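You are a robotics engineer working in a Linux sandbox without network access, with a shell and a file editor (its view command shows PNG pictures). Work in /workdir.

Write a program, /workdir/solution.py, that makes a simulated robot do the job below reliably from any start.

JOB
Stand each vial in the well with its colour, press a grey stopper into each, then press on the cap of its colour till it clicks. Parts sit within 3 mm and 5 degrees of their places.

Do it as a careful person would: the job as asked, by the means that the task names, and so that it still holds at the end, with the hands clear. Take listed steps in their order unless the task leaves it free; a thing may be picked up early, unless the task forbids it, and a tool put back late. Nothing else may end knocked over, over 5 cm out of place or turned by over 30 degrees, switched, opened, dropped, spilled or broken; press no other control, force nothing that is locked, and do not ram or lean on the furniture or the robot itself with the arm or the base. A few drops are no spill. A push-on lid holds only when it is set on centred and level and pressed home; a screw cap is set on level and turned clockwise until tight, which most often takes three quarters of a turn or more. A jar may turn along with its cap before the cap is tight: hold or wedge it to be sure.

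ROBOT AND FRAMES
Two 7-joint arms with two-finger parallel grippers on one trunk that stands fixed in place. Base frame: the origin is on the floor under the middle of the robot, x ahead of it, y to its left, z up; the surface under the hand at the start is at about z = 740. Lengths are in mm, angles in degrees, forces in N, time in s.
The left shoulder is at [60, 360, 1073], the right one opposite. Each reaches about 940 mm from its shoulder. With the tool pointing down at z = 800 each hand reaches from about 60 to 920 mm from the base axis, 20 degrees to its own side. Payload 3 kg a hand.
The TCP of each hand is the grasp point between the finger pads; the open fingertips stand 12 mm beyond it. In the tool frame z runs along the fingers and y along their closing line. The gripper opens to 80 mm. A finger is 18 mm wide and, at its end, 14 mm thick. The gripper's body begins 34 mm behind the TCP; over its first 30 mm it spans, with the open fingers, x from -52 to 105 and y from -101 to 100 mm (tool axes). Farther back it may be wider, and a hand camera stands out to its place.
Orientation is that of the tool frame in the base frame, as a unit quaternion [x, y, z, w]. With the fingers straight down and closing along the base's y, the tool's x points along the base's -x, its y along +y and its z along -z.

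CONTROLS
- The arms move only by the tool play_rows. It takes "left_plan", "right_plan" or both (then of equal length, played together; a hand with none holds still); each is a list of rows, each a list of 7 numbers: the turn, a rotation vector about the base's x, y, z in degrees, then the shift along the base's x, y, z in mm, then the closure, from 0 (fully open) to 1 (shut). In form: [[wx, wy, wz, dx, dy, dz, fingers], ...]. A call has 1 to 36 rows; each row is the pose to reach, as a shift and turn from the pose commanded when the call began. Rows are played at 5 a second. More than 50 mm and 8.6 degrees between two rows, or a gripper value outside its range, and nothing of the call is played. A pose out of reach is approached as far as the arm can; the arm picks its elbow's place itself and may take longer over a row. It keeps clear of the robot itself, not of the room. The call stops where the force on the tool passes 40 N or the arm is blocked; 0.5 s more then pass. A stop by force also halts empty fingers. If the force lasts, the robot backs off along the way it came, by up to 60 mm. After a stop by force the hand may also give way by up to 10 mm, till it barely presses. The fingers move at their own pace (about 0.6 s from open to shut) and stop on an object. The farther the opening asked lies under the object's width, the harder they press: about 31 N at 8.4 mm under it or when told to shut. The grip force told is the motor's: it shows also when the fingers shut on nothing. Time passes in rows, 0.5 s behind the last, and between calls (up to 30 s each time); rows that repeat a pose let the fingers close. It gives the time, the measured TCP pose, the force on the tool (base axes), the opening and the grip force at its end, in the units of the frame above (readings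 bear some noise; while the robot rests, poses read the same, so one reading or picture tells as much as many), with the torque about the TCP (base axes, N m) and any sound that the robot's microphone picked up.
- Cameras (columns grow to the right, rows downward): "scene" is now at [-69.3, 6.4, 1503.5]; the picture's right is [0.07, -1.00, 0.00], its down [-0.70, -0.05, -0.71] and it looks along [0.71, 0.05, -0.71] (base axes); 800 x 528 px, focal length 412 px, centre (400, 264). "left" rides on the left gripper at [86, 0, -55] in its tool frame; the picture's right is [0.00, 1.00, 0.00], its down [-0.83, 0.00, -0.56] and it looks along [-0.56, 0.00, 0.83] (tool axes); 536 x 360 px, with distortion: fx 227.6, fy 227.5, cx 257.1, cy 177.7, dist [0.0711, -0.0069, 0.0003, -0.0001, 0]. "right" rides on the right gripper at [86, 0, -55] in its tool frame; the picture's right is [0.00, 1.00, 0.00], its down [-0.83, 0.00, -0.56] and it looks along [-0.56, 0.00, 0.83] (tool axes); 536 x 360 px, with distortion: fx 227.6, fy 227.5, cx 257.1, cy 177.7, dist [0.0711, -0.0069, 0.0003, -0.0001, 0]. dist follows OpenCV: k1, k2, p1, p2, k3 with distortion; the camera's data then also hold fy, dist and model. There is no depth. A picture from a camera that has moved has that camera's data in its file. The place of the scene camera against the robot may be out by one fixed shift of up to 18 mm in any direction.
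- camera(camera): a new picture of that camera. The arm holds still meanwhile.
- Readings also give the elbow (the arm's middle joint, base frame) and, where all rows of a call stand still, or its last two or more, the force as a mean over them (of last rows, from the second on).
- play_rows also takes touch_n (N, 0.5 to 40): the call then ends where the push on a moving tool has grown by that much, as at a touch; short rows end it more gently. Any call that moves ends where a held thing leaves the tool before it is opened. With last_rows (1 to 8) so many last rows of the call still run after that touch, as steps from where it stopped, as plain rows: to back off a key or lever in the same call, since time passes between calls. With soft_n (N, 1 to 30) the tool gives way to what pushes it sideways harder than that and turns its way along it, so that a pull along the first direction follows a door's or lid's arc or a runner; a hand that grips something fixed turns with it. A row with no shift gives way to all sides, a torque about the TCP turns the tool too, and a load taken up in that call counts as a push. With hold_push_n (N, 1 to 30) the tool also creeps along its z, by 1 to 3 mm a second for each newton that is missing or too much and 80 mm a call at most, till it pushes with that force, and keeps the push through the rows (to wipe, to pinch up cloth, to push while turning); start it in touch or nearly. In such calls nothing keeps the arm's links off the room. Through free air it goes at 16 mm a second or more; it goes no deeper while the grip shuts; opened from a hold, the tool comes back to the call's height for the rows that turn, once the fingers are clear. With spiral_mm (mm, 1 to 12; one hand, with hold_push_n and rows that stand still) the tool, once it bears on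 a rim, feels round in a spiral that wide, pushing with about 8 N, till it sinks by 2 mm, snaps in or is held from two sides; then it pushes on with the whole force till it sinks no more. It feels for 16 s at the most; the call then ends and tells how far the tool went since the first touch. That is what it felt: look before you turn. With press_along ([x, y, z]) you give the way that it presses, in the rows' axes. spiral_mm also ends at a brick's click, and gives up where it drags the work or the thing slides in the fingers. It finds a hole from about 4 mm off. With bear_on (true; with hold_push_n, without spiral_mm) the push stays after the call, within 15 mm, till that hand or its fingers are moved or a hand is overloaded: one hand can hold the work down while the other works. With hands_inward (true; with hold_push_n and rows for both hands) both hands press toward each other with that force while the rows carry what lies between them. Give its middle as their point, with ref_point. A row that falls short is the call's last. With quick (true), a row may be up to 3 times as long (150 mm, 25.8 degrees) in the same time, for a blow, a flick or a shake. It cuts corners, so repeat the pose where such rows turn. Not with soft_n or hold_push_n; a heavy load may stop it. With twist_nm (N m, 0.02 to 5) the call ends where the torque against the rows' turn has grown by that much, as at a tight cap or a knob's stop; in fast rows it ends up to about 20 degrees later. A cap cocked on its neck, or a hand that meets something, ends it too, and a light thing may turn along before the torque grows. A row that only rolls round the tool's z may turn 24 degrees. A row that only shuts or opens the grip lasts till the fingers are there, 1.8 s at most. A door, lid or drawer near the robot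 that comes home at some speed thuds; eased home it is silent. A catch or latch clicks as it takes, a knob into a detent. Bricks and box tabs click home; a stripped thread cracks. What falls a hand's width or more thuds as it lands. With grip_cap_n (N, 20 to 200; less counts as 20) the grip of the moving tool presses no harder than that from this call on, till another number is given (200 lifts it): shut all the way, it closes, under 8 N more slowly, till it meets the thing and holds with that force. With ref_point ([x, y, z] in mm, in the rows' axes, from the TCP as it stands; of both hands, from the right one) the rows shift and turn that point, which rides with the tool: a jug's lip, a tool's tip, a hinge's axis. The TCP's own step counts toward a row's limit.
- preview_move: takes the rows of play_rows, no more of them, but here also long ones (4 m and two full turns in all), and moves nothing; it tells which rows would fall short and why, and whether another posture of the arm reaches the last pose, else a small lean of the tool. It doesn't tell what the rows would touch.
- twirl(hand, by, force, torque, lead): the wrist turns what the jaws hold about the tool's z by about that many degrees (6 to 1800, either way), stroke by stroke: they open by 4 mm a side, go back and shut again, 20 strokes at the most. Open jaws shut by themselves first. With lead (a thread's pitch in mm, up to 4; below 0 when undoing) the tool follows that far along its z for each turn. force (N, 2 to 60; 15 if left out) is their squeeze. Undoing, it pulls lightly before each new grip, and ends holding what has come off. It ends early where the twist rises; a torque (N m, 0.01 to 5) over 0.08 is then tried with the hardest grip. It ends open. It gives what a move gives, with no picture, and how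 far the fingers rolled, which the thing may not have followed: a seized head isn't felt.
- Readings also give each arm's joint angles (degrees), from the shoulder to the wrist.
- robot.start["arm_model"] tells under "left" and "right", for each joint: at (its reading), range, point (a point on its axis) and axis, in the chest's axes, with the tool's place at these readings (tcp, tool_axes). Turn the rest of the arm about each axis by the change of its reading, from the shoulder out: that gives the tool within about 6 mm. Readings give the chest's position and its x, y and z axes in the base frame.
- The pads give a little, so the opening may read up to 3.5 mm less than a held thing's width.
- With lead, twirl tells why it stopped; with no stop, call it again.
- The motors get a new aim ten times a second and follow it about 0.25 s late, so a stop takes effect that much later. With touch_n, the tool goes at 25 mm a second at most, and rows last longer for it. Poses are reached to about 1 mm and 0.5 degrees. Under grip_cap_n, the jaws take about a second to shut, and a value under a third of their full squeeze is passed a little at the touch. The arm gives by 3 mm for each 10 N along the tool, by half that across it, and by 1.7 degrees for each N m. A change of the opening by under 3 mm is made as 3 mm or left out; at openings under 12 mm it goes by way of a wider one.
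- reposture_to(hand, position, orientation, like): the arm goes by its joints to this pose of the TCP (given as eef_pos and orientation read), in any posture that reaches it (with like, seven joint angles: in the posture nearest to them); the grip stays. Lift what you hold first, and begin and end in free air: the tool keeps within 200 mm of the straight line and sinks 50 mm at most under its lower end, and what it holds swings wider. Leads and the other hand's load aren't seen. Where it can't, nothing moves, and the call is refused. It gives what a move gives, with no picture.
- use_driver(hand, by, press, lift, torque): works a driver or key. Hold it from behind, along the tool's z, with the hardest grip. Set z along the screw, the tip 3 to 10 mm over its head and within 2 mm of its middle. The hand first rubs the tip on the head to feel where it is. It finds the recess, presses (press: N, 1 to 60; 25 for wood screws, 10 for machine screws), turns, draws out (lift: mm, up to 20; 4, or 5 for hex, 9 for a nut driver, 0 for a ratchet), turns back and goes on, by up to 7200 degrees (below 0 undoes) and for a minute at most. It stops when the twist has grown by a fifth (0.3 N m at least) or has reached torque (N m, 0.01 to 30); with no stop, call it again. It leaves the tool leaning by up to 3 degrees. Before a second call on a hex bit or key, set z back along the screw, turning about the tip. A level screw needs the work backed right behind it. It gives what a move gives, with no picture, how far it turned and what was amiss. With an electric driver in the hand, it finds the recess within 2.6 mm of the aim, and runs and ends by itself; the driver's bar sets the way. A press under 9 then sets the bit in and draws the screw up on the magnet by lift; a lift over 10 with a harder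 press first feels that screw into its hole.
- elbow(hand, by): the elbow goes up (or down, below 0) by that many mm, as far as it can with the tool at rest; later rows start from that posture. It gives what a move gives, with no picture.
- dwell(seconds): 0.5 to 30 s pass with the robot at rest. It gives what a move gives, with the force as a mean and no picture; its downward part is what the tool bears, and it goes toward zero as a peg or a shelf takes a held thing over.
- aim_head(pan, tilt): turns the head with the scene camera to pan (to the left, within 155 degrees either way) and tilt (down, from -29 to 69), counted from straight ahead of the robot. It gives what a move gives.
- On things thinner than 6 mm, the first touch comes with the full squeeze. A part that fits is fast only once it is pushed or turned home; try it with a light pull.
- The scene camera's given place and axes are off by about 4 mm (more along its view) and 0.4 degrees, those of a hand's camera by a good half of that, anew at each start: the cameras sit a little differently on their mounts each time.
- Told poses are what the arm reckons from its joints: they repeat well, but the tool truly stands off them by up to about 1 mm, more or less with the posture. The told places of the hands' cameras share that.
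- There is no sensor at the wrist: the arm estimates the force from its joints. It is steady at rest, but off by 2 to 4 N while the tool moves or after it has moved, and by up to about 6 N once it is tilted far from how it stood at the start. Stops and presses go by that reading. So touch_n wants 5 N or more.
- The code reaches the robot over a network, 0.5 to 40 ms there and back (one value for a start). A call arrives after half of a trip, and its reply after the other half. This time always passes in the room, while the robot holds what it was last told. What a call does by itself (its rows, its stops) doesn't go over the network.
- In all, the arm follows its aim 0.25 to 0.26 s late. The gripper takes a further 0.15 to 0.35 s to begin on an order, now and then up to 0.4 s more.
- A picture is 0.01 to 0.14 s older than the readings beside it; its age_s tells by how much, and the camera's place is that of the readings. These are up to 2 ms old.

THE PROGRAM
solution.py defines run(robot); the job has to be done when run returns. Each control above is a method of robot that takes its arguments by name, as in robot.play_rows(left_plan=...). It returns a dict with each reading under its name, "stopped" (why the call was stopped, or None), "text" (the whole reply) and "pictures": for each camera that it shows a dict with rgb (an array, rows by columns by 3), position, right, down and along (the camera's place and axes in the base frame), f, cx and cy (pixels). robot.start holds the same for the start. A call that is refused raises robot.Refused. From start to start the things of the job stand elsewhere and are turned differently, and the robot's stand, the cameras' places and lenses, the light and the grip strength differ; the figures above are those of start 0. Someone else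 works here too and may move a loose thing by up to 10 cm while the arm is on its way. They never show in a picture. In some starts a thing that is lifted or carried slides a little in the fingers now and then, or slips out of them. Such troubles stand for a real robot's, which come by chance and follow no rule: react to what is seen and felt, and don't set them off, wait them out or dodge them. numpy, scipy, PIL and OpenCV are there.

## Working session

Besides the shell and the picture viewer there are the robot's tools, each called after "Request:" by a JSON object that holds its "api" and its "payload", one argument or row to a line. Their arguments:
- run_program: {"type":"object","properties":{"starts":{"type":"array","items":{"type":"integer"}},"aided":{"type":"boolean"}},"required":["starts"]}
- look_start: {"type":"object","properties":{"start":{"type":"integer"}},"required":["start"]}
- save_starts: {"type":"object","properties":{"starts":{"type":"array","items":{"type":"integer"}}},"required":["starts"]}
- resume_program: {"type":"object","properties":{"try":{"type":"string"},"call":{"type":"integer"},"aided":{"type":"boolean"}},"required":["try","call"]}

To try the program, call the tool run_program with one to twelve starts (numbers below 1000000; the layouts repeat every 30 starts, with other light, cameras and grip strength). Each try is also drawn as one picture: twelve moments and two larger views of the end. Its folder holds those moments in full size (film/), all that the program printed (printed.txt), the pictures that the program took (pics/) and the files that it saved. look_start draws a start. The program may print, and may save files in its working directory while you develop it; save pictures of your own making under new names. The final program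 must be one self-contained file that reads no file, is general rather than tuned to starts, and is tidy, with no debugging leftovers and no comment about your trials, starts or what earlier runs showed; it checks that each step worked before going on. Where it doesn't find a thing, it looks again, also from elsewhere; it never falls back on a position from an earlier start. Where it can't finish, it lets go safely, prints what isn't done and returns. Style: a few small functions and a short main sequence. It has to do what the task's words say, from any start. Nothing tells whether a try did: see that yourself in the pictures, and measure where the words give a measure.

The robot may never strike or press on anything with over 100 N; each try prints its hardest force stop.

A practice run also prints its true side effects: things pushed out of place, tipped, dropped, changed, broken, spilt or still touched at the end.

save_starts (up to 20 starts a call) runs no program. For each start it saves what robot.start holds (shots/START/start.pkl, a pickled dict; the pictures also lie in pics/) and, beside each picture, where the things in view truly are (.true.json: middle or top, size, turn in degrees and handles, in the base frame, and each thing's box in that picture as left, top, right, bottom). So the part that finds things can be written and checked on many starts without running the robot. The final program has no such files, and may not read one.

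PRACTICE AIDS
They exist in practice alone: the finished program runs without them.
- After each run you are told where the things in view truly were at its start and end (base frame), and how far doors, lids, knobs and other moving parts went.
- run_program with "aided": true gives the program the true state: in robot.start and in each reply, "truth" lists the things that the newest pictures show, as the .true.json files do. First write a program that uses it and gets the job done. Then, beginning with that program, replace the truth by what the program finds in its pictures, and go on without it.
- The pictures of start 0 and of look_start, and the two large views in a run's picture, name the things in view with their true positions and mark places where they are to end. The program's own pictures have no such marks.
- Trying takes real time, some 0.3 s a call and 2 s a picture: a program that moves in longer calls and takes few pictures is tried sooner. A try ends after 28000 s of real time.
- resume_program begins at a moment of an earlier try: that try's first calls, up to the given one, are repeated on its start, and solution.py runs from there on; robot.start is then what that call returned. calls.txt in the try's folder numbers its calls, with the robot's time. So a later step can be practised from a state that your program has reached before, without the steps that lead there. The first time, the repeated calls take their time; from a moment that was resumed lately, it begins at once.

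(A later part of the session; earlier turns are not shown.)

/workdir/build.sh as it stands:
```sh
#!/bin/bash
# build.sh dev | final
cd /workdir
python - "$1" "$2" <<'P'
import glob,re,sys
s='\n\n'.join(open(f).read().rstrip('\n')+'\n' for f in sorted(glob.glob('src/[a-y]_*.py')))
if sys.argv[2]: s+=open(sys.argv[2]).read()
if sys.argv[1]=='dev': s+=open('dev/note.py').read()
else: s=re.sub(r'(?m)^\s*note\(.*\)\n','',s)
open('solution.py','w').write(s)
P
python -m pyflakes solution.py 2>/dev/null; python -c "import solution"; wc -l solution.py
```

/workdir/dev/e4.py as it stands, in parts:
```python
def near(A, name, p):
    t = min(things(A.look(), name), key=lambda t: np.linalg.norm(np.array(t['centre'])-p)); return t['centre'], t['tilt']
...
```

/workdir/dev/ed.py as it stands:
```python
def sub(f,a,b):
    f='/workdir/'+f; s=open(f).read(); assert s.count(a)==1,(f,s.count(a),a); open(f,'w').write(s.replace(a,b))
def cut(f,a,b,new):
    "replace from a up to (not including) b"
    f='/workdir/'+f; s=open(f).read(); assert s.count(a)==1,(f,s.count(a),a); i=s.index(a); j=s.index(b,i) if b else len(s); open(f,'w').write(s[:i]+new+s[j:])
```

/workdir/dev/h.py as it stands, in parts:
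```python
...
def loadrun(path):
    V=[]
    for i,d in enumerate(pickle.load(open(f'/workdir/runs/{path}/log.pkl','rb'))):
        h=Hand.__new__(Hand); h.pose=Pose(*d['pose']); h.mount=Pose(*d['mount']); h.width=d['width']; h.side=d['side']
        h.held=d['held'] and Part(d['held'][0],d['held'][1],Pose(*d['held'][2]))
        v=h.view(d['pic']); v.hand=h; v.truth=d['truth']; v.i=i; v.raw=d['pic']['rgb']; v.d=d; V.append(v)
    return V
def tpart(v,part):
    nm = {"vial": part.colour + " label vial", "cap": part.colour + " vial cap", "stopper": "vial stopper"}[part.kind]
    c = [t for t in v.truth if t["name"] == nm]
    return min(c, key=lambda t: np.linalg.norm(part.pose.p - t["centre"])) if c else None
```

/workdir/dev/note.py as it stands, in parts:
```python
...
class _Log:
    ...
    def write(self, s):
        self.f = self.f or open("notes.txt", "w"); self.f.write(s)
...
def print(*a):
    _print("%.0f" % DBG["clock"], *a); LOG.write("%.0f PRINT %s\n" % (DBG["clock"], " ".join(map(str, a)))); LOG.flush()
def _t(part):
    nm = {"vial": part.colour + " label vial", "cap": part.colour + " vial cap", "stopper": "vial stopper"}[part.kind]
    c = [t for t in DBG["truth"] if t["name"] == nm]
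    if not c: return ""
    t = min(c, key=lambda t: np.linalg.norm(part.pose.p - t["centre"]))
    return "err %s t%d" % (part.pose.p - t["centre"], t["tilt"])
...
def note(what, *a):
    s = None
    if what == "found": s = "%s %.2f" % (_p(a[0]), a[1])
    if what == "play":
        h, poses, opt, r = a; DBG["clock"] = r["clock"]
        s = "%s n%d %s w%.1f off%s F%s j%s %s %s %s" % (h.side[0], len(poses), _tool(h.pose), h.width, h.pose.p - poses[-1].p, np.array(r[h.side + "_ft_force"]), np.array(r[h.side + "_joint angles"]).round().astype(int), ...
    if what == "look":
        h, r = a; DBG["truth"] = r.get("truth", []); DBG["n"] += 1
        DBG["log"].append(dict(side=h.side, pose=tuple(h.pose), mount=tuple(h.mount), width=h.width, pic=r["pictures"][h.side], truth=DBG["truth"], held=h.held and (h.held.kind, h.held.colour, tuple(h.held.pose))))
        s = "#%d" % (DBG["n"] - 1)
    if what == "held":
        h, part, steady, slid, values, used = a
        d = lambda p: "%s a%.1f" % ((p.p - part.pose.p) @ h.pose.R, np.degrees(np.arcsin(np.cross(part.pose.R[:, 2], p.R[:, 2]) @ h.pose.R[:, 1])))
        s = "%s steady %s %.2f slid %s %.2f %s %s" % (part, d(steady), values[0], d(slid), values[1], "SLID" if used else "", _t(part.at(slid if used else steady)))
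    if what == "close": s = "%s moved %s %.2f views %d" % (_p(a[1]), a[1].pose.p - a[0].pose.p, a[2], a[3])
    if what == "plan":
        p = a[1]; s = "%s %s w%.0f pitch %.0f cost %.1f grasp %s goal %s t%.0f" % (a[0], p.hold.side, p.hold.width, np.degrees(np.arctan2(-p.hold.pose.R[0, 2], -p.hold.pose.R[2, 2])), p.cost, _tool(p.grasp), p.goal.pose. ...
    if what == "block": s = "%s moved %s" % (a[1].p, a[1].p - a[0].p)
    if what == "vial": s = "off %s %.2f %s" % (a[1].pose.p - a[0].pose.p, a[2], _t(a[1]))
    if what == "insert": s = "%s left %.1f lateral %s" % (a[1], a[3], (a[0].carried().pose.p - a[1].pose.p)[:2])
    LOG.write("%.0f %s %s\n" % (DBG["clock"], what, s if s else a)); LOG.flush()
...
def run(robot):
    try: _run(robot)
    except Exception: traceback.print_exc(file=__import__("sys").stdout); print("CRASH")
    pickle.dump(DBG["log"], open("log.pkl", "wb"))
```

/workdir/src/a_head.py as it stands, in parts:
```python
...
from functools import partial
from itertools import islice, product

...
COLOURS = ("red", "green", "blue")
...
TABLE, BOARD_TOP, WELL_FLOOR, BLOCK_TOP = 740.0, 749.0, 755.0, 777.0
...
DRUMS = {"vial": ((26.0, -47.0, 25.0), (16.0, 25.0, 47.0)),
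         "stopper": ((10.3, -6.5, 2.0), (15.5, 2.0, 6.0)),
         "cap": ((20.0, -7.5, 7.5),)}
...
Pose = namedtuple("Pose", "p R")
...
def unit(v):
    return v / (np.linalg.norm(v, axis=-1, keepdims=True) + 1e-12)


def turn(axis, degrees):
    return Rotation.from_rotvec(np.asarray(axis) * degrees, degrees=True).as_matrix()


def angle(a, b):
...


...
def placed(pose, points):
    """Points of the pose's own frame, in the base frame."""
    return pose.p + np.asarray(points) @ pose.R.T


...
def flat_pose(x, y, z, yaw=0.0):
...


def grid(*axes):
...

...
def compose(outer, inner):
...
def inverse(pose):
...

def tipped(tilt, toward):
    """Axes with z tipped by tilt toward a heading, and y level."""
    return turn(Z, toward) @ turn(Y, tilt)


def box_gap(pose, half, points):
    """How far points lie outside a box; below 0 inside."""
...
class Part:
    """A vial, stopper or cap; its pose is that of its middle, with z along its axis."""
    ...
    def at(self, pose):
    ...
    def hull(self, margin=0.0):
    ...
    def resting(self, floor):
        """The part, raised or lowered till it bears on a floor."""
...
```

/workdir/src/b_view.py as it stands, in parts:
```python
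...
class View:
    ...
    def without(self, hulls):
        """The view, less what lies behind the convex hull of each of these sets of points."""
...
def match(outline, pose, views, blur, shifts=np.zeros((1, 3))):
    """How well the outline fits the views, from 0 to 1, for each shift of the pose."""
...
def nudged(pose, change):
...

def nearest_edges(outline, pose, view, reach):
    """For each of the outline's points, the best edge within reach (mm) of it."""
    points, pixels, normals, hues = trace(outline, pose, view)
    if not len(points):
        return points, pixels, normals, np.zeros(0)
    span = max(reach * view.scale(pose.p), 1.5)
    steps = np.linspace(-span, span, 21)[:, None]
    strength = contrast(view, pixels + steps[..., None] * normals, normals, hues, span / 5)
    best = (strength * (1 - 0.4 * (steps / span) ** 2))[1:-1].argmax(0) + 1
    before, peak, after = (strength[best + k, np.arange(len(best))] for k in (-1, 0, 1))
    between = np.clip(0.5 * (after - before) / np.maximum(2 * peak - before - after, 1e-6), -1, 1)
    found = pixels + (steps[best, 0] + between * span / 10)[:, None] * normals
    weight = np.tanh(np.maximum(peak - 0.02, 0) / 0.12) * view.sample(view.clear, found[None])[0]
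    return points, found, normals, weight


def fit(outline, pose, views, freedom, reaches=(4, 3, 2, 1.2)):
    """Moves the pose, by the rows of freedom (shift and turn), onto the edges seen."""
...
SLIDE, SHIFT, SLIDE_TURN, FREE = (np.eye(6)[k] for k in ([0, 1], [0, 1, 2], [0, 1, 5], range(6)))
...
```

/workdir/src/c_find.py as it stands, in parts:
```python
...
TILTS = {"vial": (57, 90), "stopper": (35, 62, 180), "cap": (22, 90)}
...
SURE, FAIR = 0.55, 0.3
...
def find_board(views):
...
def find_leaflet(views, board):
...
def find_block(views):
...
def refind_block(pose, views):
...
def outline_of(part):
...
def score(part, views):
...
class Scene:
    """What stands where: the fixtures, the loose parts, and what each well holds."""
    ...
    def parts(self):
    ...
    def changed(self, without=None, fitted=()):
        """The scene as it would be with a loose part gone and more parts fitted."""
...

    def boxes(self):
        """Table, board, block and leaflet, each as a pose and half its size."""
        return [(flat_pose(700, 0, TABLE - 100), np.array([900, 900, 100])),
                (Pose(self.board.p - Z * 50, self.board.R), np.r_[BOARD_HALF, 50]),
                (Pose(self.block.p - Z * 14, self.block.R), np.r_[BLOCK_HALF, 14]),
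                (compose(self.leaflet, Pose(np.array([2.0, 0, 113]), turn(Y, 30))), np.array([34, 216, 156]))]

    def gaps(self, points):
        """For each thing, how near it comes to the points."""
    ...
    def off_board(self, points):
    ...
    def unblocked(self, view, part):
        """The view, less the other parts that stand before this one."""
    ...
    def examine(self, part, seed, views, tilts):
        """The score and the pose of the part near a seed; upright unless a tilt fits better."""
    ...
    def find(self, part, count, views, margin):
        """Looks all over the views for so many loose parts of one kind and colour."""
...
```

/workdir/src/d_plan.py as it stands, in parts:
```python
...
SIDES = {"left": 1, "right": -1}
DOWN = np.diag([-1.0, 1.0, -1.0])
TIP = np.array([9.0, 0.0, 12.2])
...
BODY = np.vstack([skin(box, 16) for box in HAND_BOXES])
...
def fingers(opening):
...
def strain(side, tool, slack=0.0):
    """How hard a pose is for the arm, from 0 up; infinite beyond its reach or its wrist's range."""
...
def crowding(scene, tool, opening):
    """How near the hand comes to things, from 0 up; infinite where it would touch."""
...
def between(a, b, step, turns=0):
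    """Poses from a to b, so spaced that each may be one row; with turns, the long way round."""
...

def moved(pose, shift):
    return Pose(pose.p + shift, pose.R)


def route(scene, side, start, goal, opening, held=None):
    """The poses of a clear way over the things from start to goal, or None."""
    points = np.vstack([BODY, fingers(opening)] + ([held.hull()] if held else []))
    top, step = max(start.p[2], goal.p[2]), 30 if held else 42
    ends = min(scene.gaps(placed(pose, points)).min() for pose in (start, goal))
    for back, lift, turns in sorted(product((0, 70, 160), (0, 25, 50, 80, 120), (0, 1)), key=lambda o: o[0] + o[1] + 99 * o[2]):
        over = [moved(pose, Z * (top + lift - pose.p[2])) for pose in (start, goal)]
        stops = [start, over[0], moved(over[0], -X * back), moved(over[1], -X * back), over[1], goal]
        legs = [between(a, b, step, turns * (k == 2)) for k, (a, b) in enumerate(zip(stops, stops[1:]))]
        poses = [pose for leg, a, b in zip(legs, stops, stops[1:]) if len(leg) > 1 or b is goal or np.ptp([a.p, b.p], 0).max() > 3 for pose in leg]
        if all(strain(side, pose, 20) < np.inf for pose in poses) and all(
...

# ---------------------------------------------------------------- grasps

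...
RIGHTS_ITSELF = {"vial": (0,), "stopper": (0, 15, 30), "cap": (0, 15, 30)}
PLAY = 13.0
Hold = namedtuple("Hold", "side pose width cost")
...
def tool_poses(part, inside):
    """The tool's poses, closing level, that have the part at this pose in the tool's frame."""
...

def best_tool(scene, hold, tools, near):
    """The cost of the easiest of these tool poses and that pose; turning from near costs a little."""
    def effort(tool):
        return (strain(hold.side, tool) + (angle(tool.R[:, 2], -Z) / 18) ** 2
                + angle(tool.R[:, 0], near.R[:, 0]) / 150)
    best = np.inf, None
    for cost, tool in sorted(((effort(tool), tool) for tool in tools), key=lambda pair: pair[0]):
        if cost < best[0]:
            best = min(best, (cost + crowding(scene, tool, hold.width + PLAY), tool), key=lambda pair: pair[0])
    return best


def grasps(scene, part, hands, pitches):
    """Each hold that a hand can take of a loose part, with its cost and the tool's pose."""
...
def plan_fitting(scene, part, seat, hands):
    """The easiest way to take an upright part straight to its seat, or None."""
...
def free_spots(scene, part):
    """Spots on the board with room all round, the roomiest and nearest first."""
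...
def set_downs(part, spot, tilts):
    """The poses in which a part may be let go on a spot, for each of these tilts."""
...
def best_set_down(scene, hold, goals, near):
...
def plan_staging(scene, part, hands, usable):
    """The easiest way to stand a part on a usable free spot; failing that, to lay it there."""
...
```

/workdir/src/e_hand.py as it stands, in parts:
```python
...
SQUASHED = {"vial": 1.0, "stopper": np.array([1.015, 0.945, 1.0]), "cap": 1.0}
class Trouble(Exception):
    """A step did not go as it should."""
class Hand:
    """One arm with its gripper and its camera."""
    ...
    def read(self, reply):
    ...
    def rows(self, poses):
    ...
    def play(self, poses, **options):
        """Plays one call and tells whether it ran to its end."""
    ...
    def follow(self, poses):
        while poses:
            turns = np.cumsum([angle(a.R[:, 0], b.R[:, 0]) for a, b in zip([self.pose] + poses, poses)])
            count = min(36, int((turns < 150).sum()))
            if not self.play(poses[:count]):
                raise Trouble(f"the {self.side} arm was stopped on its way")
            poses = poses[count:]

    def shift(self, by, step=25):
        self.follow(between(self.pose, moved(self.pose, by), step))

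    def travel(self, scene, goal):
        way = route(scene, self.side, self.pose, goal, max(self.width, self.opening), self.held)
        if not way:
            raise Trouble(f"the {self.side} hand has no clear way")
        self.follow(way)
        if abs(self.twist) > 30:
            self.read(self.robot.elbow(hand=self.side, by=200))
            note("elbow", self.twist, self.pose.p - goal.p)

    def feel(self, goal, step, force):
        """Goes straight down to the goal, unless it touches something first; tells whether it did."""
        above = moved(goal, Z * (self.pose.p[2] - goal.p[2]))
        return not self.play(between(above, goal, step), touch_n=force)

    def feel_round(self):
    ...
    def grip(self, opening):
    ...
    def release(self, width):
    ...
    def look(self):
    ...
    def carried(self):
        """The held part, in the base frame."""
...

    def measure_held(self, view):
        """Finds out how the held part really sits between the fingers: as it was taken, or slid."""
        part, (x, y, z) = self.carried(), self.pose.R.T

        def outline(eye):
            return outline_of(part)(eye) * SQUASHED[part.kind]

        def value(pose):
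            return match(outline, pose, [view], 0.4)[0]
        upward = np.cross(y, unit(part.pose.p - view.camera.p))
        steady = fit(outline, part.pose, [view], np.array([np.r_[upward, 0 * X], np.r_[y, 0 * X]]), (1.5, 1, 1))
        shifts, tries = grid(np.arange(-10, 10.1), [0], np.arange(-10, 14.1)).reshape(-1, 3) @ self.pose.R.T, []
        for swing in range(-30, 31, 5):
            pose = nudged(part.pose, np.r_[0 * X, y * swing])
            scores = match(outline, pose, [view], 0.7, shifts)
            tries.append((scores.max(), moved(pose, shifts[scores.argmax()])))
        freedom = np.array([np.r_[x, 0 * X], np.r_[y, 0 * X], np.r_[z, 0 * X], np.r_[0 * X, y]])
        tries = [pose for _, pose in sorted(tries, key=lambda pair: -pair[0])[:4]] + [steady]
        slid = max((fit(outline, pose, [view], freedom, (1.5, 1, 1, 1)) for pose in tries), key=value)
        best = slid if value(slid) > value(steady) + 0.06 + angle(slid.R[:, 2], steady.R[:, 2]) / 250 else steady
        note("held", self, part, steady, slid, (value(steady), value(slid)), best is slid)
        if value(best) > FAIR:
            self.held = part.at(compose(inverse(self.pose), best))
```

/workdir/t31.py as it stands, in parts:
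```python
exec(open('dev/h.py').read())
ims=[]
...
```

View /workdir/v/a.png

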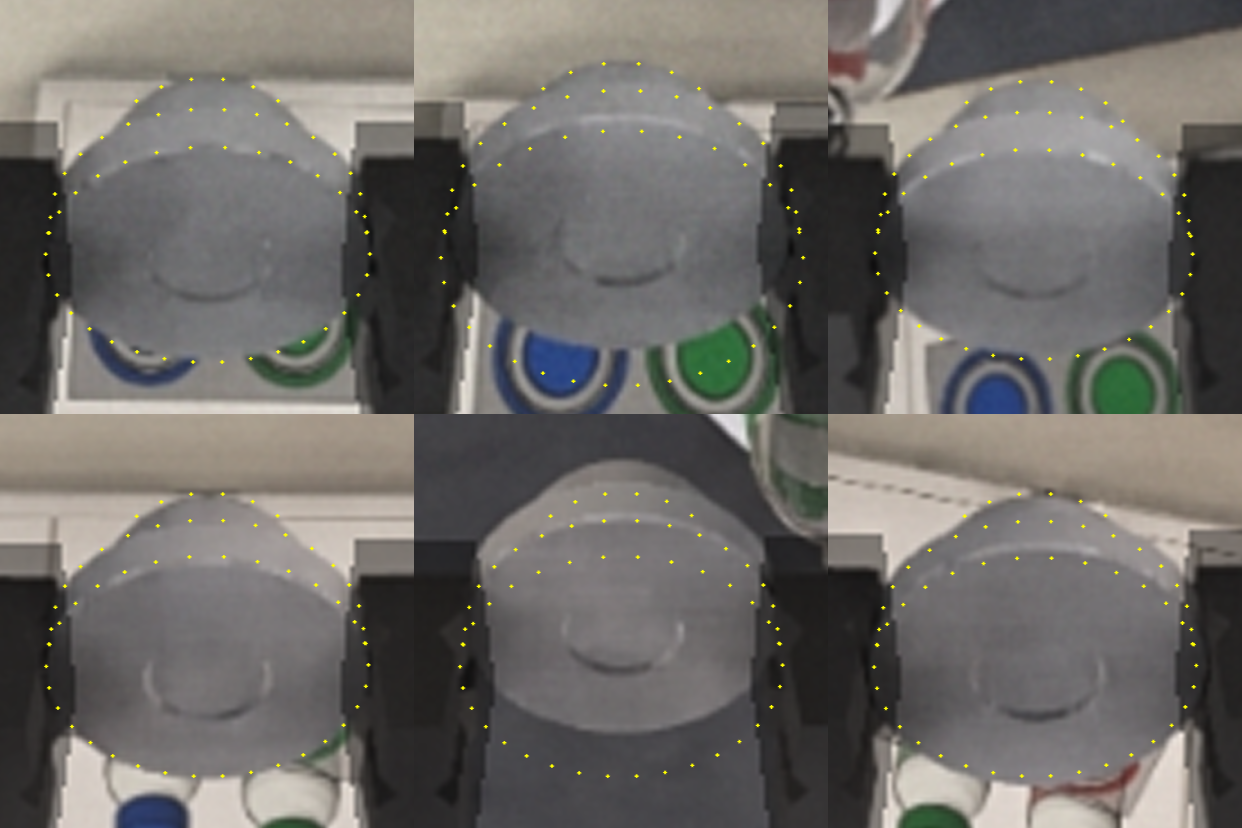

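```bash
cd /workdir
python - <<'E'
exec(open('/workdir/dev/ed.py').read())
cut('src/e_hand.py','    def measure_held',None,'''    def measure_held(self, view):
        """Finds out how the held part sits between the fingers: as taken, slid down, or swung too."""
        part, (x, y, z) = self.carried(), self.pose.R.T
        down, upward = unit(np.cross(y, np.cross(y, Z))), np.cross(y, unit(part.pose.p - view.camera.p))

        def outline(eye):
            return outline_of(part)(eye) * SQUASHED[part.kind]

        def best_fit(poses, shifts, freedom):
            scores = [match(outline, pose, [view], 0.7, shifts) for pose in poses]
            fits = [fit(outline, moved(poses[k], shifts[scores[k].argmax()]), [view], freedom, (1.5, 1, 1))
                    for k in np.argsort([-row.max() for row in scores])[:4]]
            return max(((match(outline, pose, [view], 0.4)[0], pose) for pose in fits), key=lambda pair: pair[0])
        found = [best_fit([part.pose], np.zeros((1, 3)), along(upward, y)),
                 best_fit([part.pose], np.arange(2, 15, 0.5)[:, None] * down, along(down, y))]
        if part.kind != "stopper":
            swung = [nudged(part.pose, np.r_[0 * X, y * swing]) for swing in range(-30, 31, 5)]
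            shifts = grid(np.arange(-10, 10.1), [0], np.arange(-10, 14.1)).reshape(-1, 3) @ self.pose.R.T
            found.append(best_fit(swung, shifts, np.vstack([along(x, y, z), np.r_[0 * X, y]])))
        value, pose = found[np.argmax([value - 0.08 * k for k, (value, _) in enumerate(found)])]
        note("held", self, part, found, pose)
        if value > FAIR:
            self.held = part.at(compose(inverse(self.pose), pose))
''')
sub('src/b_view.py','''def nearest_edges(''','''def along(*ways):
    """The freedom to shift along these ways."""
    return np.c_[ways, np.zeros((len(ways), 3))]


def nearest_edges(''')
cut('dev/note.py','        h, part, steady','    if what == "close"','''        h, part, found, pose = a
        d = lambda p: "%s a%.1f" % ((p.p - part.pose.p) @ h.pose.R, np.degrees(np.arcsin(np.cross(part.pose.R[:, 2], p.R[:, 2]) @ h.pose.R[:, 1])))
        s = "%s %s %s %s" % (part, " | ".join("%s %.2f" % (d(p), v) for v, p in found), ["", "SLID", "SWUNG"][[p is pose for _, p in found].index(True)], _t(part.at(pose)))
''')
cut('dev/note.py','(r["stopped"] or "")[:150] +','    if what == "look"','''(r["stopped"] or "")[:60] + (" TEXT " + repr([l for l in r["text"].split("\\n") if not l.startswith(("left_", "right_", "chest", "head", "clock", "truth"))])[:900] if not opt and np.linalg.norm(h.pose.p - poses[-1].p) > 5 else ""))
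''')
sub('src/e_hand.py','''            if not self.play(poses[:count]):
''','''            if not self.play(poses[:count]) or apart(self.pose, poses[count - 1]) > 8:
''')
sub('src/a_head.py','''def tipped(''','''def moved(pose, shift):
    return Pose(pose.p + shift, pose.R)


def at_height(pose, z):
    return moved(pose, Z * (z - pose.p[2]))


def apart(a, b):
    """How far two poses differ: mm and degrees, summed."""
    return np.linalg.norm(a.p - b.p) + np.degrees(Rotation.from_matrix(a.R @ b.R.T).magnitude())


def tipped(''')
cut('src/d_plan.py','def moved(','# ---------------------------------------------------------------- grasps','''def through(stops, step, turns=0):
    """Poses along the stops; with turns, the middle leg turns the long way round."""
    return [pose for k, (a, b) in enumerate(zip(stops, stops[1:])) if apart(a, b) > 0.01
            for pose in between(a, b, step, turns * (k == 1))]


def route(scene, side, start, goal, opening, held=None):
    """The poses of a clear way from start to goal, or None. A held part is kept low while it can be."""
    points, step = np.vstack([BODY, fingers(opening)] + ([held.hull()] if held else [])), 30 if held else 42
    margin = min([18] + [scene.gaps(placed(pose, points)).min() - 2 for pose in (start, goal)])

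    def clear(pose):
        return strain(side, pose, 20) < np.inf and scene.gaps(placed(pose, points)).min() > margin
    detours = product((0, 70, 160), (0, 25, 50, 80, 120), (0, 1))
    for back, lift, turns in sorted(detours, key=lambda three: three[0] / 2 + three[1] + 99 * three[2]):
        top = max(start.p[2], goal.p[2]) + lift
        first, last = at_height(start, top), at_height(goal, top)
        across = [first] + through([first, moved(first, -X * back), moved(last, -X * back), last], step, turns)
        if all(map(clear, across)):
            low = [start] + list(takewhile(clear, (at_height(pose, start.p[2]) for pose in across[1:] if held)))
            way = low[1:] + through([low[-1], at_height(low[-1], top)], step) + across[len(low):]
            return way + through([last, goal], step)
    return None


''')
sub('src/a_head.py','import islice, product','import islice, product, takewhile')
sub('src/e_hand.py','        if not way:\n','        if way is None:\n')
sub('src/e_hand.py','''        above = moved(goal, Z * (self.pose.p[2] - goal.p[2]))
        return not self.play(between(above, goal, step), touch_n=force)''','''        return not self.play(between(at_height(goal, self.pose.p[2]), goal, step), touch_n=force)''')
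cut('src/e_hand.py','    def shift(','    def travel','''    def rise(self, height, step=25):
        """Goes straight up to a height, if it is lower."""
        if height > self.pose.p[2] + 3:
            self.follow(between(self.pose, at_height(self.pose, height), step))

''')
cut('src/d_plan.py','def best_tool(','    best = np.inf, None\n','''def best_tool(scene, hold, tools, near, inertia=0.007):
    """The cost of the easiest of these tool poses and that pose; each degree turned from near costs too."""
    def effort(tool):
        return strain(hold.side, tool) + (angle(tool.R[:, 2], -Z) / 18) ** 2 + inertia * angle(tool.R[:, 0], near.R[:, 0])
''')
E
cat > src/f_job.py <<'E'
# ---------------------------------------------------------------- the job

# Poses of the left hand (x, y, z, yaw, lean) for looking round; the right hand mirrors them.
LOOKOUTS = ((470, 260, 960, 0, 5), (690, 380, 1020, 0, -5), (700, 150, 1010, -15, -15))
MORE_LOOKOUTS = ((740, 300, 1000, 50, -15), (560, 420, 980, -60, 0), (430, 170, 1000, -20, -20))
PARKED = (400, 500, 1040, 0, 0)
HOVER, LIFT, AIMING = 888.0, 36.0, 52.0
# Heights over a part's seat: from where it is felt in, and under which it counts as in.
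ENTRY = {"vial": 26.0, "stopper": 12.0, "cap": 17.0}
SEATED = {"vial": 9.0, "stopper": 4.5, "cap": 6.0}
STEPS = [(kind, colour) for kind in ("vial", "stopper", "cap") for colour in COLOURS]
PATIENCE = 9


def lookout(side, x, y, z, yaw, lean):
    sign = SIDES[side]
    return Pose(np.array([x, sign * y, z], float), turn(Z, sign * yaw) @ turn(Y, -lean) @ DOWN)


def hover(tool):
    return at_height(tool, max(HOVER, tool.p[2] + 50))


class Cell:
    """The two hands and what they know of the scene."""

    def __init__(self, robot):
        self.robot = robot
        self.hands = {side: Hand(robot, side) for side in SIDES}
        self.scene = None

    def poses(self):
        return {side: hand.pose for side, hand in self.hands.items()}

    def to_do(self):
        return [step for step in STEPS if not self.scene or step not in self.scene.fitted]

    # ------------------------------------------------------------ looking

    def withdraw(self, place):
        """Takes both hands to a place, the one that is farther in first."""
        for hand in sorted(self.hands.values(), key=lambda hand: -apart(hand.pose, lookout(hand.side, *PARKED))):
            hand.travel(self.scene, lookout(hand.side, *place))

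    def look_from(self, places):
        """Both hands' views from each of these places."""
        views = []
        for place in places:
            ways = {side: between(hand.pose, lookout(side, *place), 45) for side, hand in self.hands.items()}
            count = max(map(len, ways.values()))
            reply = self.robot.play_rows(**{side + "_plan": self.hands[side].rows(way + way[-1:] * (count - len(way)))
                                            for side, way in ways.items()})
            for hand in self.hands.values():
                hand.read(reply)
            views += [hand.look() for hand in self.hands.values()]
        return views

    def survey(self):
        """Looks round till fixtures and parts are found, or no place to look from is left."""
        old, views = self.scene, []
        for hand in self.hands.values():
            hand.opening = 80
        if old:
            self.withdraw(LOOKOUTS[0])
        for places, margin in ((LOOKOUTS, 130), (MORE_LOOKOUTS, 260)):
            views += self.look_from(places)
            board, block = old.board if old else find_board(views), find_block(views)
            if board and block:
                self.scene = Scene(board, find_leaflet(views, board), block)
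                self.scene.fitted = old.fitted if old else set()
                for part, count in self.scene.missing():
                    self.scene.loose += self.scene.find(part, count, views, margin)
                if not self.scene.missing():
                    break
        if self.scene is old:
            raise Trouble("the board or the block is not in sight")

    def second_view(self, hand):
        x, y, _ = hand.pose.R.T
        for shift in (y * 70, -y * 70, -x * 60, x * 60):
            goal = moved(hand.pose, shift * [1, 1, 0])
            if strain(hand.side, goal) < np.inf and crowding(self.scene, goal, hand.width) < 1:
                hand.travel(self.scene, goal)
                break
        return hand.look()

    def look_closely(self, hand, part):
        """Corrects a loose part's pose from nearby; it may have been moved."""
        scene = self.scene.changed(without=part)
        views = [hand.look()]
        value, seen = scene.examine(part, part.pose.p, [scene.unblocked(views[0], part)], ())
        if value < SURE or part.tilt > 5 or scene.off_board(seen.pose.p) > -8:
            views.append(self.second_view(hand))
            value, seen = scene.examine(part, part.pose.p, [scene.unblocked(view, part) for view in views], TILTS[part.kind])
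        note("close", part, seen, value, len(views))
        if value < SURE:
            others = [one for one in scene.find(part, 1, views, 260) if np.linalg.norm(one.pose.p - part.pose.p) < 150]
            if not others and value < FAIR + 0.1:
                raise Trouble(f"the {part} is no longer where it was")
            seen = others[0] if others else seen
        part.pose = seen.pose

    def see_vial(self, view, colour):
        """Corrects the block's pose; gives how well a vial shows in this well, and how far off its middle."""
        rings = view.without([self.scene.seat(*step).hull(2) for step in self.scene.fitted])
        block = refind_block(self.scene.block, [rings]) or find_block([rings])
        if not block:
            raise Trouble("the block is no longer where it was")
        note("block", self.scene.block, block)
        self.scene.block = block
        vial = self.scene.seat("vial", colour)
        seen = vial.at(fit(outline_of(vial), vial.pose, [view], SLIDE, (3, 2, 1.2, 1)))
        note("vial", vial, seen, score(seen, [view]))
        return score(seen, [view]), seen.pose.p - vial.pose.p

    # ------------------------------------------------------------ handling

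    def take_turn(self, side):
        """Gets the other hand out of the way."""
        for other, hand in self.hands.items():
            if other != side and apart(hand.pose, lookout(other, *PARKED)) > 20:
                hand.travel(self.scene, lookout(other, *PARKED))
        return self.hands[side]

    def pick(self, part, planner):
        """Takes a loose part, by the best plan for it once it has been seen from nearby."""
        plan = planner()
        for _ in range(4):
            if not plan:
                return None
            hand, before = self.take_turn(plan.hold.side), part.pose.p
            hand.opening = plan.hold.width + PLAY
            hand.travel(self.scene, hover(plan.grasp))
            self.look_closely(hand, part)
            plan = planner()
            if plan and plan.hold.side == hand.side and np.linalg.norm(part.pose.p - before) < 15:
                break
        else:
            raise Trouble(f"the {part} does not keep its place")
        note("plan", part, plan)
        hand.opening = plan.hold.width + PLAY
        hand.travel(self.scene, hover(plan.grasp))
        if hand.feel(plan.grasp, 5, 9) and hand.pose.p[2] > plan.grasp.p[2] + 2:
            raise Trouble(f"the fingers met something on their way to the {part}")
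        hand.grip(0)
        if not -6 < hand.width - plan.hold.width < 2.5:
            hand.release(plan.hold.width)
            raise Trouble(f"the fingers did not close on the {part}")
        inside = compose(inverse(hand.pose), compose(plan.grasp, plan.hold.pose))
        hand.held, hand.sounds = part.at(Pose(inside.p * [1, 0, 1], plan.hold.pose.R)), ""
        self.scene.loose.remove(part)
        hand.rise(hand.pose.p[2] + LIFT, 15)
        return plan

    def tool_for(self, hand, hold, goal, inertia=0.007):
        """The tool's pose that brings the held part, as it now sits, to the goal."""
        _, tool = best_tool(self.scene, hold, tool_poses(goal, hand.held.pose), hand.pose, inertia)
        if not tool:
            raise Trouble(f"the {hand.held} cannot be brought to its place in this grip")
        return tool

    def set_down(self, hand, hold, goal):
        """Lowers the held part on to the board and lets go."""
        hand.travel(self.scene, moved(self.tool_for(hand, hold, goal), Z * LIFT))
        hand.measure_held(hand.look())
        tool = self.tool_for(hand, hold, goal, 1)
        hand.travel(self.scene, moved(tool, Z * (LIFT - 6)))
        if not hand.feel(moved(tool, Z * 5), 5, 9):
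            hand.feel(moved(tool, -Z * 8), 2, 6)
        hand.release(hold.width)
        self.scene.loose.append(goal if goal.tilt > 45 else goal.at(flat_pose(*goal.pose.p)).resting(BOARD_TOP))
        hand.rise(hover(hand.pose).p[2])

    def stage(self, part, colour):
        """Moves a part to a free spot from which it can be fitted; tells whether there was a way."""
        def usable(spot):
            scene = self.scene.changed(without=part) if part.kind == "vial" else self.scene.with_vials(part)
            standing = part.at(flat_pose(*spot)).resting(BOARD_TOP)
            return plan_fitting(scene, standing, scene.seat(part.kind, colour), self.poses())
        plan = self.pick(part, lambda: plan_staging(self.scene, part, self.poses(), usable))
        if plan:
            self.set_down(self.hands[plan.hold.side], plan.hold, plan.goal)
        return bool(plan)

    def aim(self, hand, kind, colour):
        """Measures the held part and its seat in one picture, and gives the seat."""
        view = hand.look()
        hand.measure_held(view)
        value, offset = self.see_vial(view.without([hand.carried().hull(2)]), colour)
        seat = self.scene.seat(kind, colour)
        return seat.at(moved(seat.pose, offset)) if kind != "vial" and value > FAIR else seat

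    def insert(self, hand, hold, kind, colour):
        """Lowers the held part into its seat and lets go; where it catches, it is felt in."""
        def sits():
            note("insert", hand, seat, tool, hand.carried().pose.p[2] - seat.pose.p[2])
            return hand.carried().pose.p[2] - seat.pose.p[2] < SEATED[kind]
        tool = self.tool_for(hand, hold, self.scene.seat(kind, colour))
        for _ in range(3):
            hand.travel(self.scene, moved(tool, Z * AIMING))
            seat = self.aim(hand, kind, colour)
            before, tool = tool, self.tool_for(hand, hold, seat, 1)
            if apart(before, tool) > 15:
                continue
            if not hand.feel(moved(tool, Z * ENTRY[kind]), 5, 9):
                hand.feel(moved(tool, -Z * 5), 2, 8)
            if not sits():
                hand.feel_round()
            if sits():
                hand.release(hold.width)
                return seat
            hand.rise(tool.p[2] + AIMING)
        raise Trouble(f"the {hand.held} does not go in")

    def press(self, hand, seat):
        """Presses on the seated part with the shut fingertips, till it clicks."""
        hand.rise(hand.pose.p[2] + 22)
        hand.grip(0)
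        tip = TIP * [np.clip(-15 * hand.pose.R[2, 0], -1, 1), 1, 1]
        tool = Pose(seat.pose.p + Z * DRUMS[seat.kind][-1][2] - hand.pose.R @ tip, hand.pose.R)
        for force in (26, 34):
            hand.follow(between(hand.pose, moved(tool, Z * 6), 10))
            hand.feel(moved(tool, -Z * 16), 1.2, force)
            if "snap" in hand.sounds:
                break
        hand.rise(hand.pose.p[2] + 40)
        if "snap" not in hand.sounds:
            raise Trouble(f"the {seat} did not click")

    def confirm_vial(self, hand, colour):
        hand.rise(hand.pose.p[2] + 50)
        value, offset = self.see_vial(hand.look(), colour)
        if value < FAIR or np.linalg.norm(offset) > 3:
            raise Trouble(f"the {colour} vial does not stand in its well")

    def fit_next(self, kind):
        """Fits the easiest part of this kind, or else puts one where it can be fitted from."""
        scene = self.scene

        def planner(part, colour):
            return plan_fitting(scene, part, scene.seat(kind, colour), self.poses())
        pairs = [(part, colour) for colour in COLOURS if (kind, colour) not in scene.fitted
                 for part in scene.loose if str(part) == str(scene.seat(kind, colour))]
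        costs = {pair: plan.cost for pair in pairs for plan in [planner(*pair)] if plan}
        if not costs:
            if not any(self.stage(*pair) for pair in pairs):
                raise Trouble(f"no loose {kind} is in sight and within reach")
            return
        part, colour = min(costs, key=costs.get)
        plan = self.pick(part, partial(planner, part, colour))
        if plan:
            hand = self.hands[plan.hold.side]
            seat = self.insert(hand, plan.hold, kind, colour)
            if kind == "vial":
                self.confirm_vial(hand, colour)
            else:
                self.press(hand, seat)
            scene.fitted.add((kind, colour))

    def clear_block(self):
        """Moves away a cap or stopper that the vials in their wells would shut in; tells whether it did."""
        for part in self.scene.loose:
            if part.kind != "vial" and box_gap(*self.scene.boxes()[2], part.pose.p) < 110:
                now, later = (min((cost for cost, _, _ in grasps(scene, part, self.poses(), range(-60, 61, 10))), default=np.inf)
                              for scene in (self.scene, self.scene.with_vials()))
                if later > now + 3 and self.stage(part, part.colour if part.kind == "cap" else "green"):
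                    return True
        return False

    def work(self):
        kind, _ = self.to_do()[0]
        if kind != "vial" or not self.clear_block():
            self.fit_next(kind)

    def let_go(self):
        """Puts down what is held and lifts the hands."""
        for hand in self.hands.values():
            if hand.held:
                hand.rise(hover(hand.pose).p[2])
                hold, spots = Hold(hand.side, hand.held.pose, hand.width + 2, 0), free_spots(self.scene, hand.carried())
                for tilts, spot in product((RIGHTS_ITSELF[hand.held.kind], (90,)), spots[:6]):
                    _, tool, goal = best_set_down(self.scene, hold, set_downs(hand.held, spot, tilts), hand.pose)
                    if tool:
                        self.set_down(hand, hold, goal)
                        break
                else:
                    raise Trouble(f"there is no room to put down the {hand.held}")
            hand.rise(HOVER)


def run(robot):
    cell, sure, idle = Cell(robot), False, 0
    while cell.to_do() and idle < PATIENCE:
        left = len(cell.to_do())
        try:
            if not sure:
                cell.let_go()
                cell.survey()
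            cell.work()
            sure = True
        except (Trouble, robot.Refused) as trouble:
            print(f"Looking again: {trouble}.")
            sure = False
        idle = 0 if len(cell.to_do()) < left else idle + 1
    try:
        cell.let_go()
        if cell.scene:
            cell.withdraw(PARKED)
    except (Trouble, robot.Refused) as trouble:
        print(f"The hands are not parked: {trouble}.")
    for kind, colour in cell.to_do():
        print(f"Not done: the {kind} at the {colour} well.")
E
python - <<'E'
exec(open('/workdir/dev/ed.py').read())
sub('src/c_find.py','''    def boxes(self):''','''    def with_vials(self, without=None):
        """The scene as it would be once the vials stand in their wells."""
        scene = self.changed(without, [("vial", colour) for colour in COLOURS])
        scene.loose = [part for part in scene.loose if part.kind != "vial"]
        return scene

    def missing(self):
        """Each sort of part, with how many of them are neither known as loose nor fitted."""
        have = Counter((part.kind, part.colour) for part in self.parts())
        need = Counter((kind, self.seat(kind, colour).colour) for kind in ("cap", "vial", "stopper") for colour in COLOURS)
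        return [(Part(*sort, None), count) for sort, count in (need - have).items()]

    def boxes(self):''')
s=open('/workdir/dev/note.py').read()
s=s.replace('    pickle.dump(','    print("END")\n    pickle.dump(')
open('/workdir/dev/note.py','w').write(s)
E
cat > t29.py <<'E'
exec(open('dev/h.py').read())
VV=[(r,v) for r in ['012_start%d'%s for s in (35,37,45,56)] for v in loadrun(r) if v.hand.held]
def note(w,*a):
    global out; out=a
def d(p,q,h): return np.r_[(p.p-q.p)@h.pose.R, np.degrees(np.arcsin(np.cross(q.R[:,2],p.R[:,2])@h.pose.R[:,1]))]
np.set_printoptions(precision=1); last=None; t0=time.time()
for r,v in VV:
    h=v.hand; H=h.held; p=h.carried().pose; t=tpart(v,h.carried())
    h.measure_held(v); _,_,found,pose=out; k=[q is pose for _,q in found].index(True)
    if k or (last!=(r,v.i-1)): print(r[-2:],v.i,H.kind,'true',(t['centre']-p.p)@h.pose.R,' | '.join('%s %.2f'%(d(q,p,h),val) for val,q in found),k)
    last=(r,v.i)
print((time.time()-t0)/len(VV))
E
python t29.py; ./build.sh dev
```

```text
35 7 vial true [ 1.4  0.9 -0.5] [0.2 0.2 0.2 0. ] 0.67 | [-0.   0.1  0.7  0. ] 0.64 | [-0.8  0.1  2.2  0.6] 0.66 0
35 9 vial true [ 1.1  1.4 -0.3] [0.4 0.3 0.4 0. ] 0.73 | [-0.   0.3  1.3  0. ] 0.71 | [ 4.4 -0.3 -6.9 -1.5] 0.63 0
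35 12 vial true [ 1.1  0.5 -0.4] [0.2 0.2 0.2 0. ] 0.81 | [0.  0.2 0.5 0. ] 0.82 | [ 0.3  0.2  0.1 -0.8] 0.81 0
35 14 stopper true [ 0.7  1.  -0.6] [-0.5  0.1 -0.7  0. ] 0.44 | [0. 0. 3. 0.] 0.23 0
35 16 stopper true [ 1.2 -0.1 -0.3] [0.2 0.  0.3 0. ] 0.48 | [0.  0.  0.5 0. ] 0.48 0
35 18 stopper true [ 0.8  1.2 -0.3] [-0.2  0.2 -0.2  0. ] 0.55 | [0.  0.2 5.  0. ] 0.23 0
35 31 stopper true [1.5 1.1 0. ] [0.1 0.  0.1 0. ] 0.53 | [-0.   0.9  5.7  0. ] 0.12 0
35 44 cap true [ 0.7 -0.3 -0.2] [ 0.  -0.1  0.   0. ] 0.85 | [ 0.  -0.1  0.1  0. ] 0.85 | [-0.1 -0.1  0.2 -0.7] 0.85 0
35 46 cap true [ 0.5  0.3 -0.5] [ 0.  -0.   0.1  0. ] 0.87 | [ 0.  -0.1  0.1  0. ] 0.87 | [-0.1 -0.1  0.2 -0.8] 0.88 0
35 50 cap true [-0.1  0.9 -0.9] [0. 0. 0. 0.] 0.76 | [0.  0.  0.1 0. ] 0.76 | [-0.3  0.1  0.2  0.1] 0.76 0
37 7 vial true [-0.3  0.2 -0.4] [-0.4 -0.5 -0.4  0. ] 0.82 | [-0.  -0.5 -0.8  0. ] 0.77 | [-1.5 -0.3  1.5  0.4] 0.78 0
37 9 vial true [ 0.3 -0.6 -0.2] [ 0.  -0.3  0.   0. ] 0.81 | [ 0.  -0.3  0.1  0. ] 0.81 | [-4.4 -0.2  8.5  3. ] 0.63 0
37 11 vial true [ 0.5 -0.1 -0.5] [0.2 0.2 0.2 0. ] 0.70 | [0.  0.1 0.5 0. ] 0.70 | [-0.5  0.2  1.7  0.7] 0.67 0
37 13 stopper true [-0.2 -0.7 -0. ] [-0.2  0.2 -0.2  0. ] 0.41 | [-0.   0.3 -0.3  0. ] 0.41 0
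37 16 stopper true [ 0.3 -1.  -0. ] [0.1 0.1 0.1 0. ] 0.36 | [-0.   0.   0.2  0. ] 0.37 0
37 18 stopper true [0.4 0.8 0.1] [0.3 0.  0.3 0. ] 0.65 | [-0.1  0.   0.6  0. ] 0.66 0
37 20 cap true [ 0.2  0.2 -0.7] [-0.3  0.  -0.4  0. ] 0.87 | [ 0.   0.1 -0.6  0. ] 0.86 | [-0.4  0.  -0.4 -0.4] 0.87 0
37 22 cap true [ 0.8 -0.4 -0.3] [-0.2  0.2 -0.3  0. ] 0.78 | [-0.1  0.2 -0.4  0. ] 0.78 | [-0.7  0.2  0.1 -0.8] 0.78 0
37 25 cap true [ 0.9  0.4 -0.8] [-0.   0.1 -0.   0. ] 0.82 | [ 0.   0.1 -0.1  0. ] 0.82 | [-0.3  0.1  0.1  0. ] 0.82 0
45 7 vial true [0.2 0.  0.2] [0.1 0.1 0.1 0. ] 0.77 | [0.  0.1 0.1 0. ] 0.77 | [ 0.3  0.1 -0.4 -0.2] 0.79 0
45 9 vial true [ 0.1  0.7 -0.5] [0.  0.5 0.  0. ] 0.80 | [0.  0.5 0.1 0. ] 0.80 | [-4.5  0.4  9.1  3.6] 0.59 0
45 11 vial true [-0.  -0.  -0.1] [-0.  -0.4 -0.   0. ] 0.80 | [-0.  -0.4 -0.1  0. ] 0.80 | [ 2.  -0.2 -4.2 -1. ] 0.70 0
45 13 stopper true [0.4 0.4 0.3] [0.  0.1 0.  0. ] 0.27 | [0.  0.2 4.4 0. ] 0.21 0
45 26 stopper true [-0.2  0.2  0.2] [ 0.2 -0.2  0.3  0. ] 0.39 | [ 0.  -0.1  4.4  0. ] 0.23 0
45 37 stopper true [ 0.7  0.6 -0.5] [0.1 0.  0.1 0. ] 0.44 | [0.  0.2 4.1 0. ] 0.18 0
45 39 stopper true [0.3 0.1 0.3] [0.2 0.1 0.3 0. ] 0.69 | [-0.1  0.1  0.5  0. ] 0.69 0
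56 14 vial true [-1.3 -0.1 -1. ] [-1.  -0.2 -0.9  0. ] 0.82 | [-0.  -0.2 -2.   0. ] 0.83 | [-2.  -0.1  1.3  1.2] 0.83 0
56 16 vial true [ 0.6  0.8 -0.2] [-0.3  0.4 -0.2  0. ] 0.63 | [ 0.   0.4 -0.5  0. ] 0.65 | [-4.6 -0.6  8.7  4.3] 0.58 0
56 18 vial true [ 0.9 -0.2 -1. ] [ 0.2 -0.2  0.1  0. ] 0.65 | [ 0.2 -0.2  0.3  0. ] 0.67 | [-1.2  0.   5.8  4.5] 0.60 0
56 20 stopper true [0.8 0.4 0.1] [-0.6 -0.1 -0.8  0. ] 0.47 | [0.  1.5 5.2 0. ] 0.25 0
56 22 stopper true [ 1.1  0.1 -0.2] [-0.2 -0.1 -0.2  0. ] 0.50 | [0.  0.1 3.8 0. ] 0.23 0
56 23 stopper true [0.9 0.7 5.4] [0.2 0.9 0.2 0. ] 0.06 | [0.  0.  4.5 0. ] 0.61 1
56 42 stopper true [ 0.7  0.5 -0.8] [-0.5 -0.2 -0.7  0. ] 0.49 | [0.  0.3 3.1 0. ] 0.18 0
56 55 stopper true [ 1.   0.7 -0.3] [-0.5 -0.1 -0.7  0. ] 0.55 | [-0.   0.1  3.1  0. ] 0.26 0
56 68 stopper true [ 2.1  0.8 -0.5] [-0.1 -0.1 -0.2  0. ] 0.42 | [0.  1.  5.9 0. ] 0.25 0
56 71 stopper true [ 1.  -0.2  0.3] [0.1 0.  0.2 0. ] 0.66 | [-0.1  0.   0.3  0. ] 0.66 0
56 73 cap true [ 1.1  0.1 -1.3] [-0.6  0.1 -0.8  0. ] 0.86 | [-0.   0.2 15.5  0. ] 0.29 | [-0.   0.1 -1.1  0.1] 0.86 0
56 75 cap true [ 1.1  0.9 -0.2] [-0.2  0.1 -0.2  0. ] 0.75 | [-0.   0.  -0.3  0. ] 0.74 | [ 0.   0.1 -0.4  0.2] 0.75 0
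56 81 cap true [ 1.  -0.4 -1.3] [-0.7 -0.  -0.9  0. ] 0.82 | [ 0.  -0.1 15.1  0. ] 0.25 | [-0.7 -0.  -0.8 -0.5] 0.82 0
0.05888366431332706
1301 solution.py
```

```bash
cd /workdir; python - <<'E'
exec(open('/workdir/dev/ed.py').read())
sub('src/e_hand.py','''        down, upward = unit(np.cross(y, np.cross(y, Z))), np.cross(y, unit(part.pose.p - view.camera.p))
''','''        down = unit(np.cross(y, np.cross(y, Z)))
''')
sub('src/e_hand.py','along(upward, y)','along(down, y)')
E
./build.sh dev; cat > ev.sh <<'E'
#!/bin/bash
# ev.sh run-prefix : events
for d in /workdir/runs/$1*; do echo "== $(basename $d)"; grep -E "PRINT|SLID|SWUNG|spiral_mm|TEXT| plan " $d/notes.txt | sed -E "s/ F\[.*spiral_mm.*\} +(snap)?.*/ SP \1/; s/ grasp \[[^]]*\]//; s/ goal \[ *([0-9]+)\.[0-9]? +(-?[0-9]+)[^]]*\]/ ->\1,\2/" | cut -c1-${2:-170}; done
E
chmod +x ev.sh
```

```text
1301 solution.py
```

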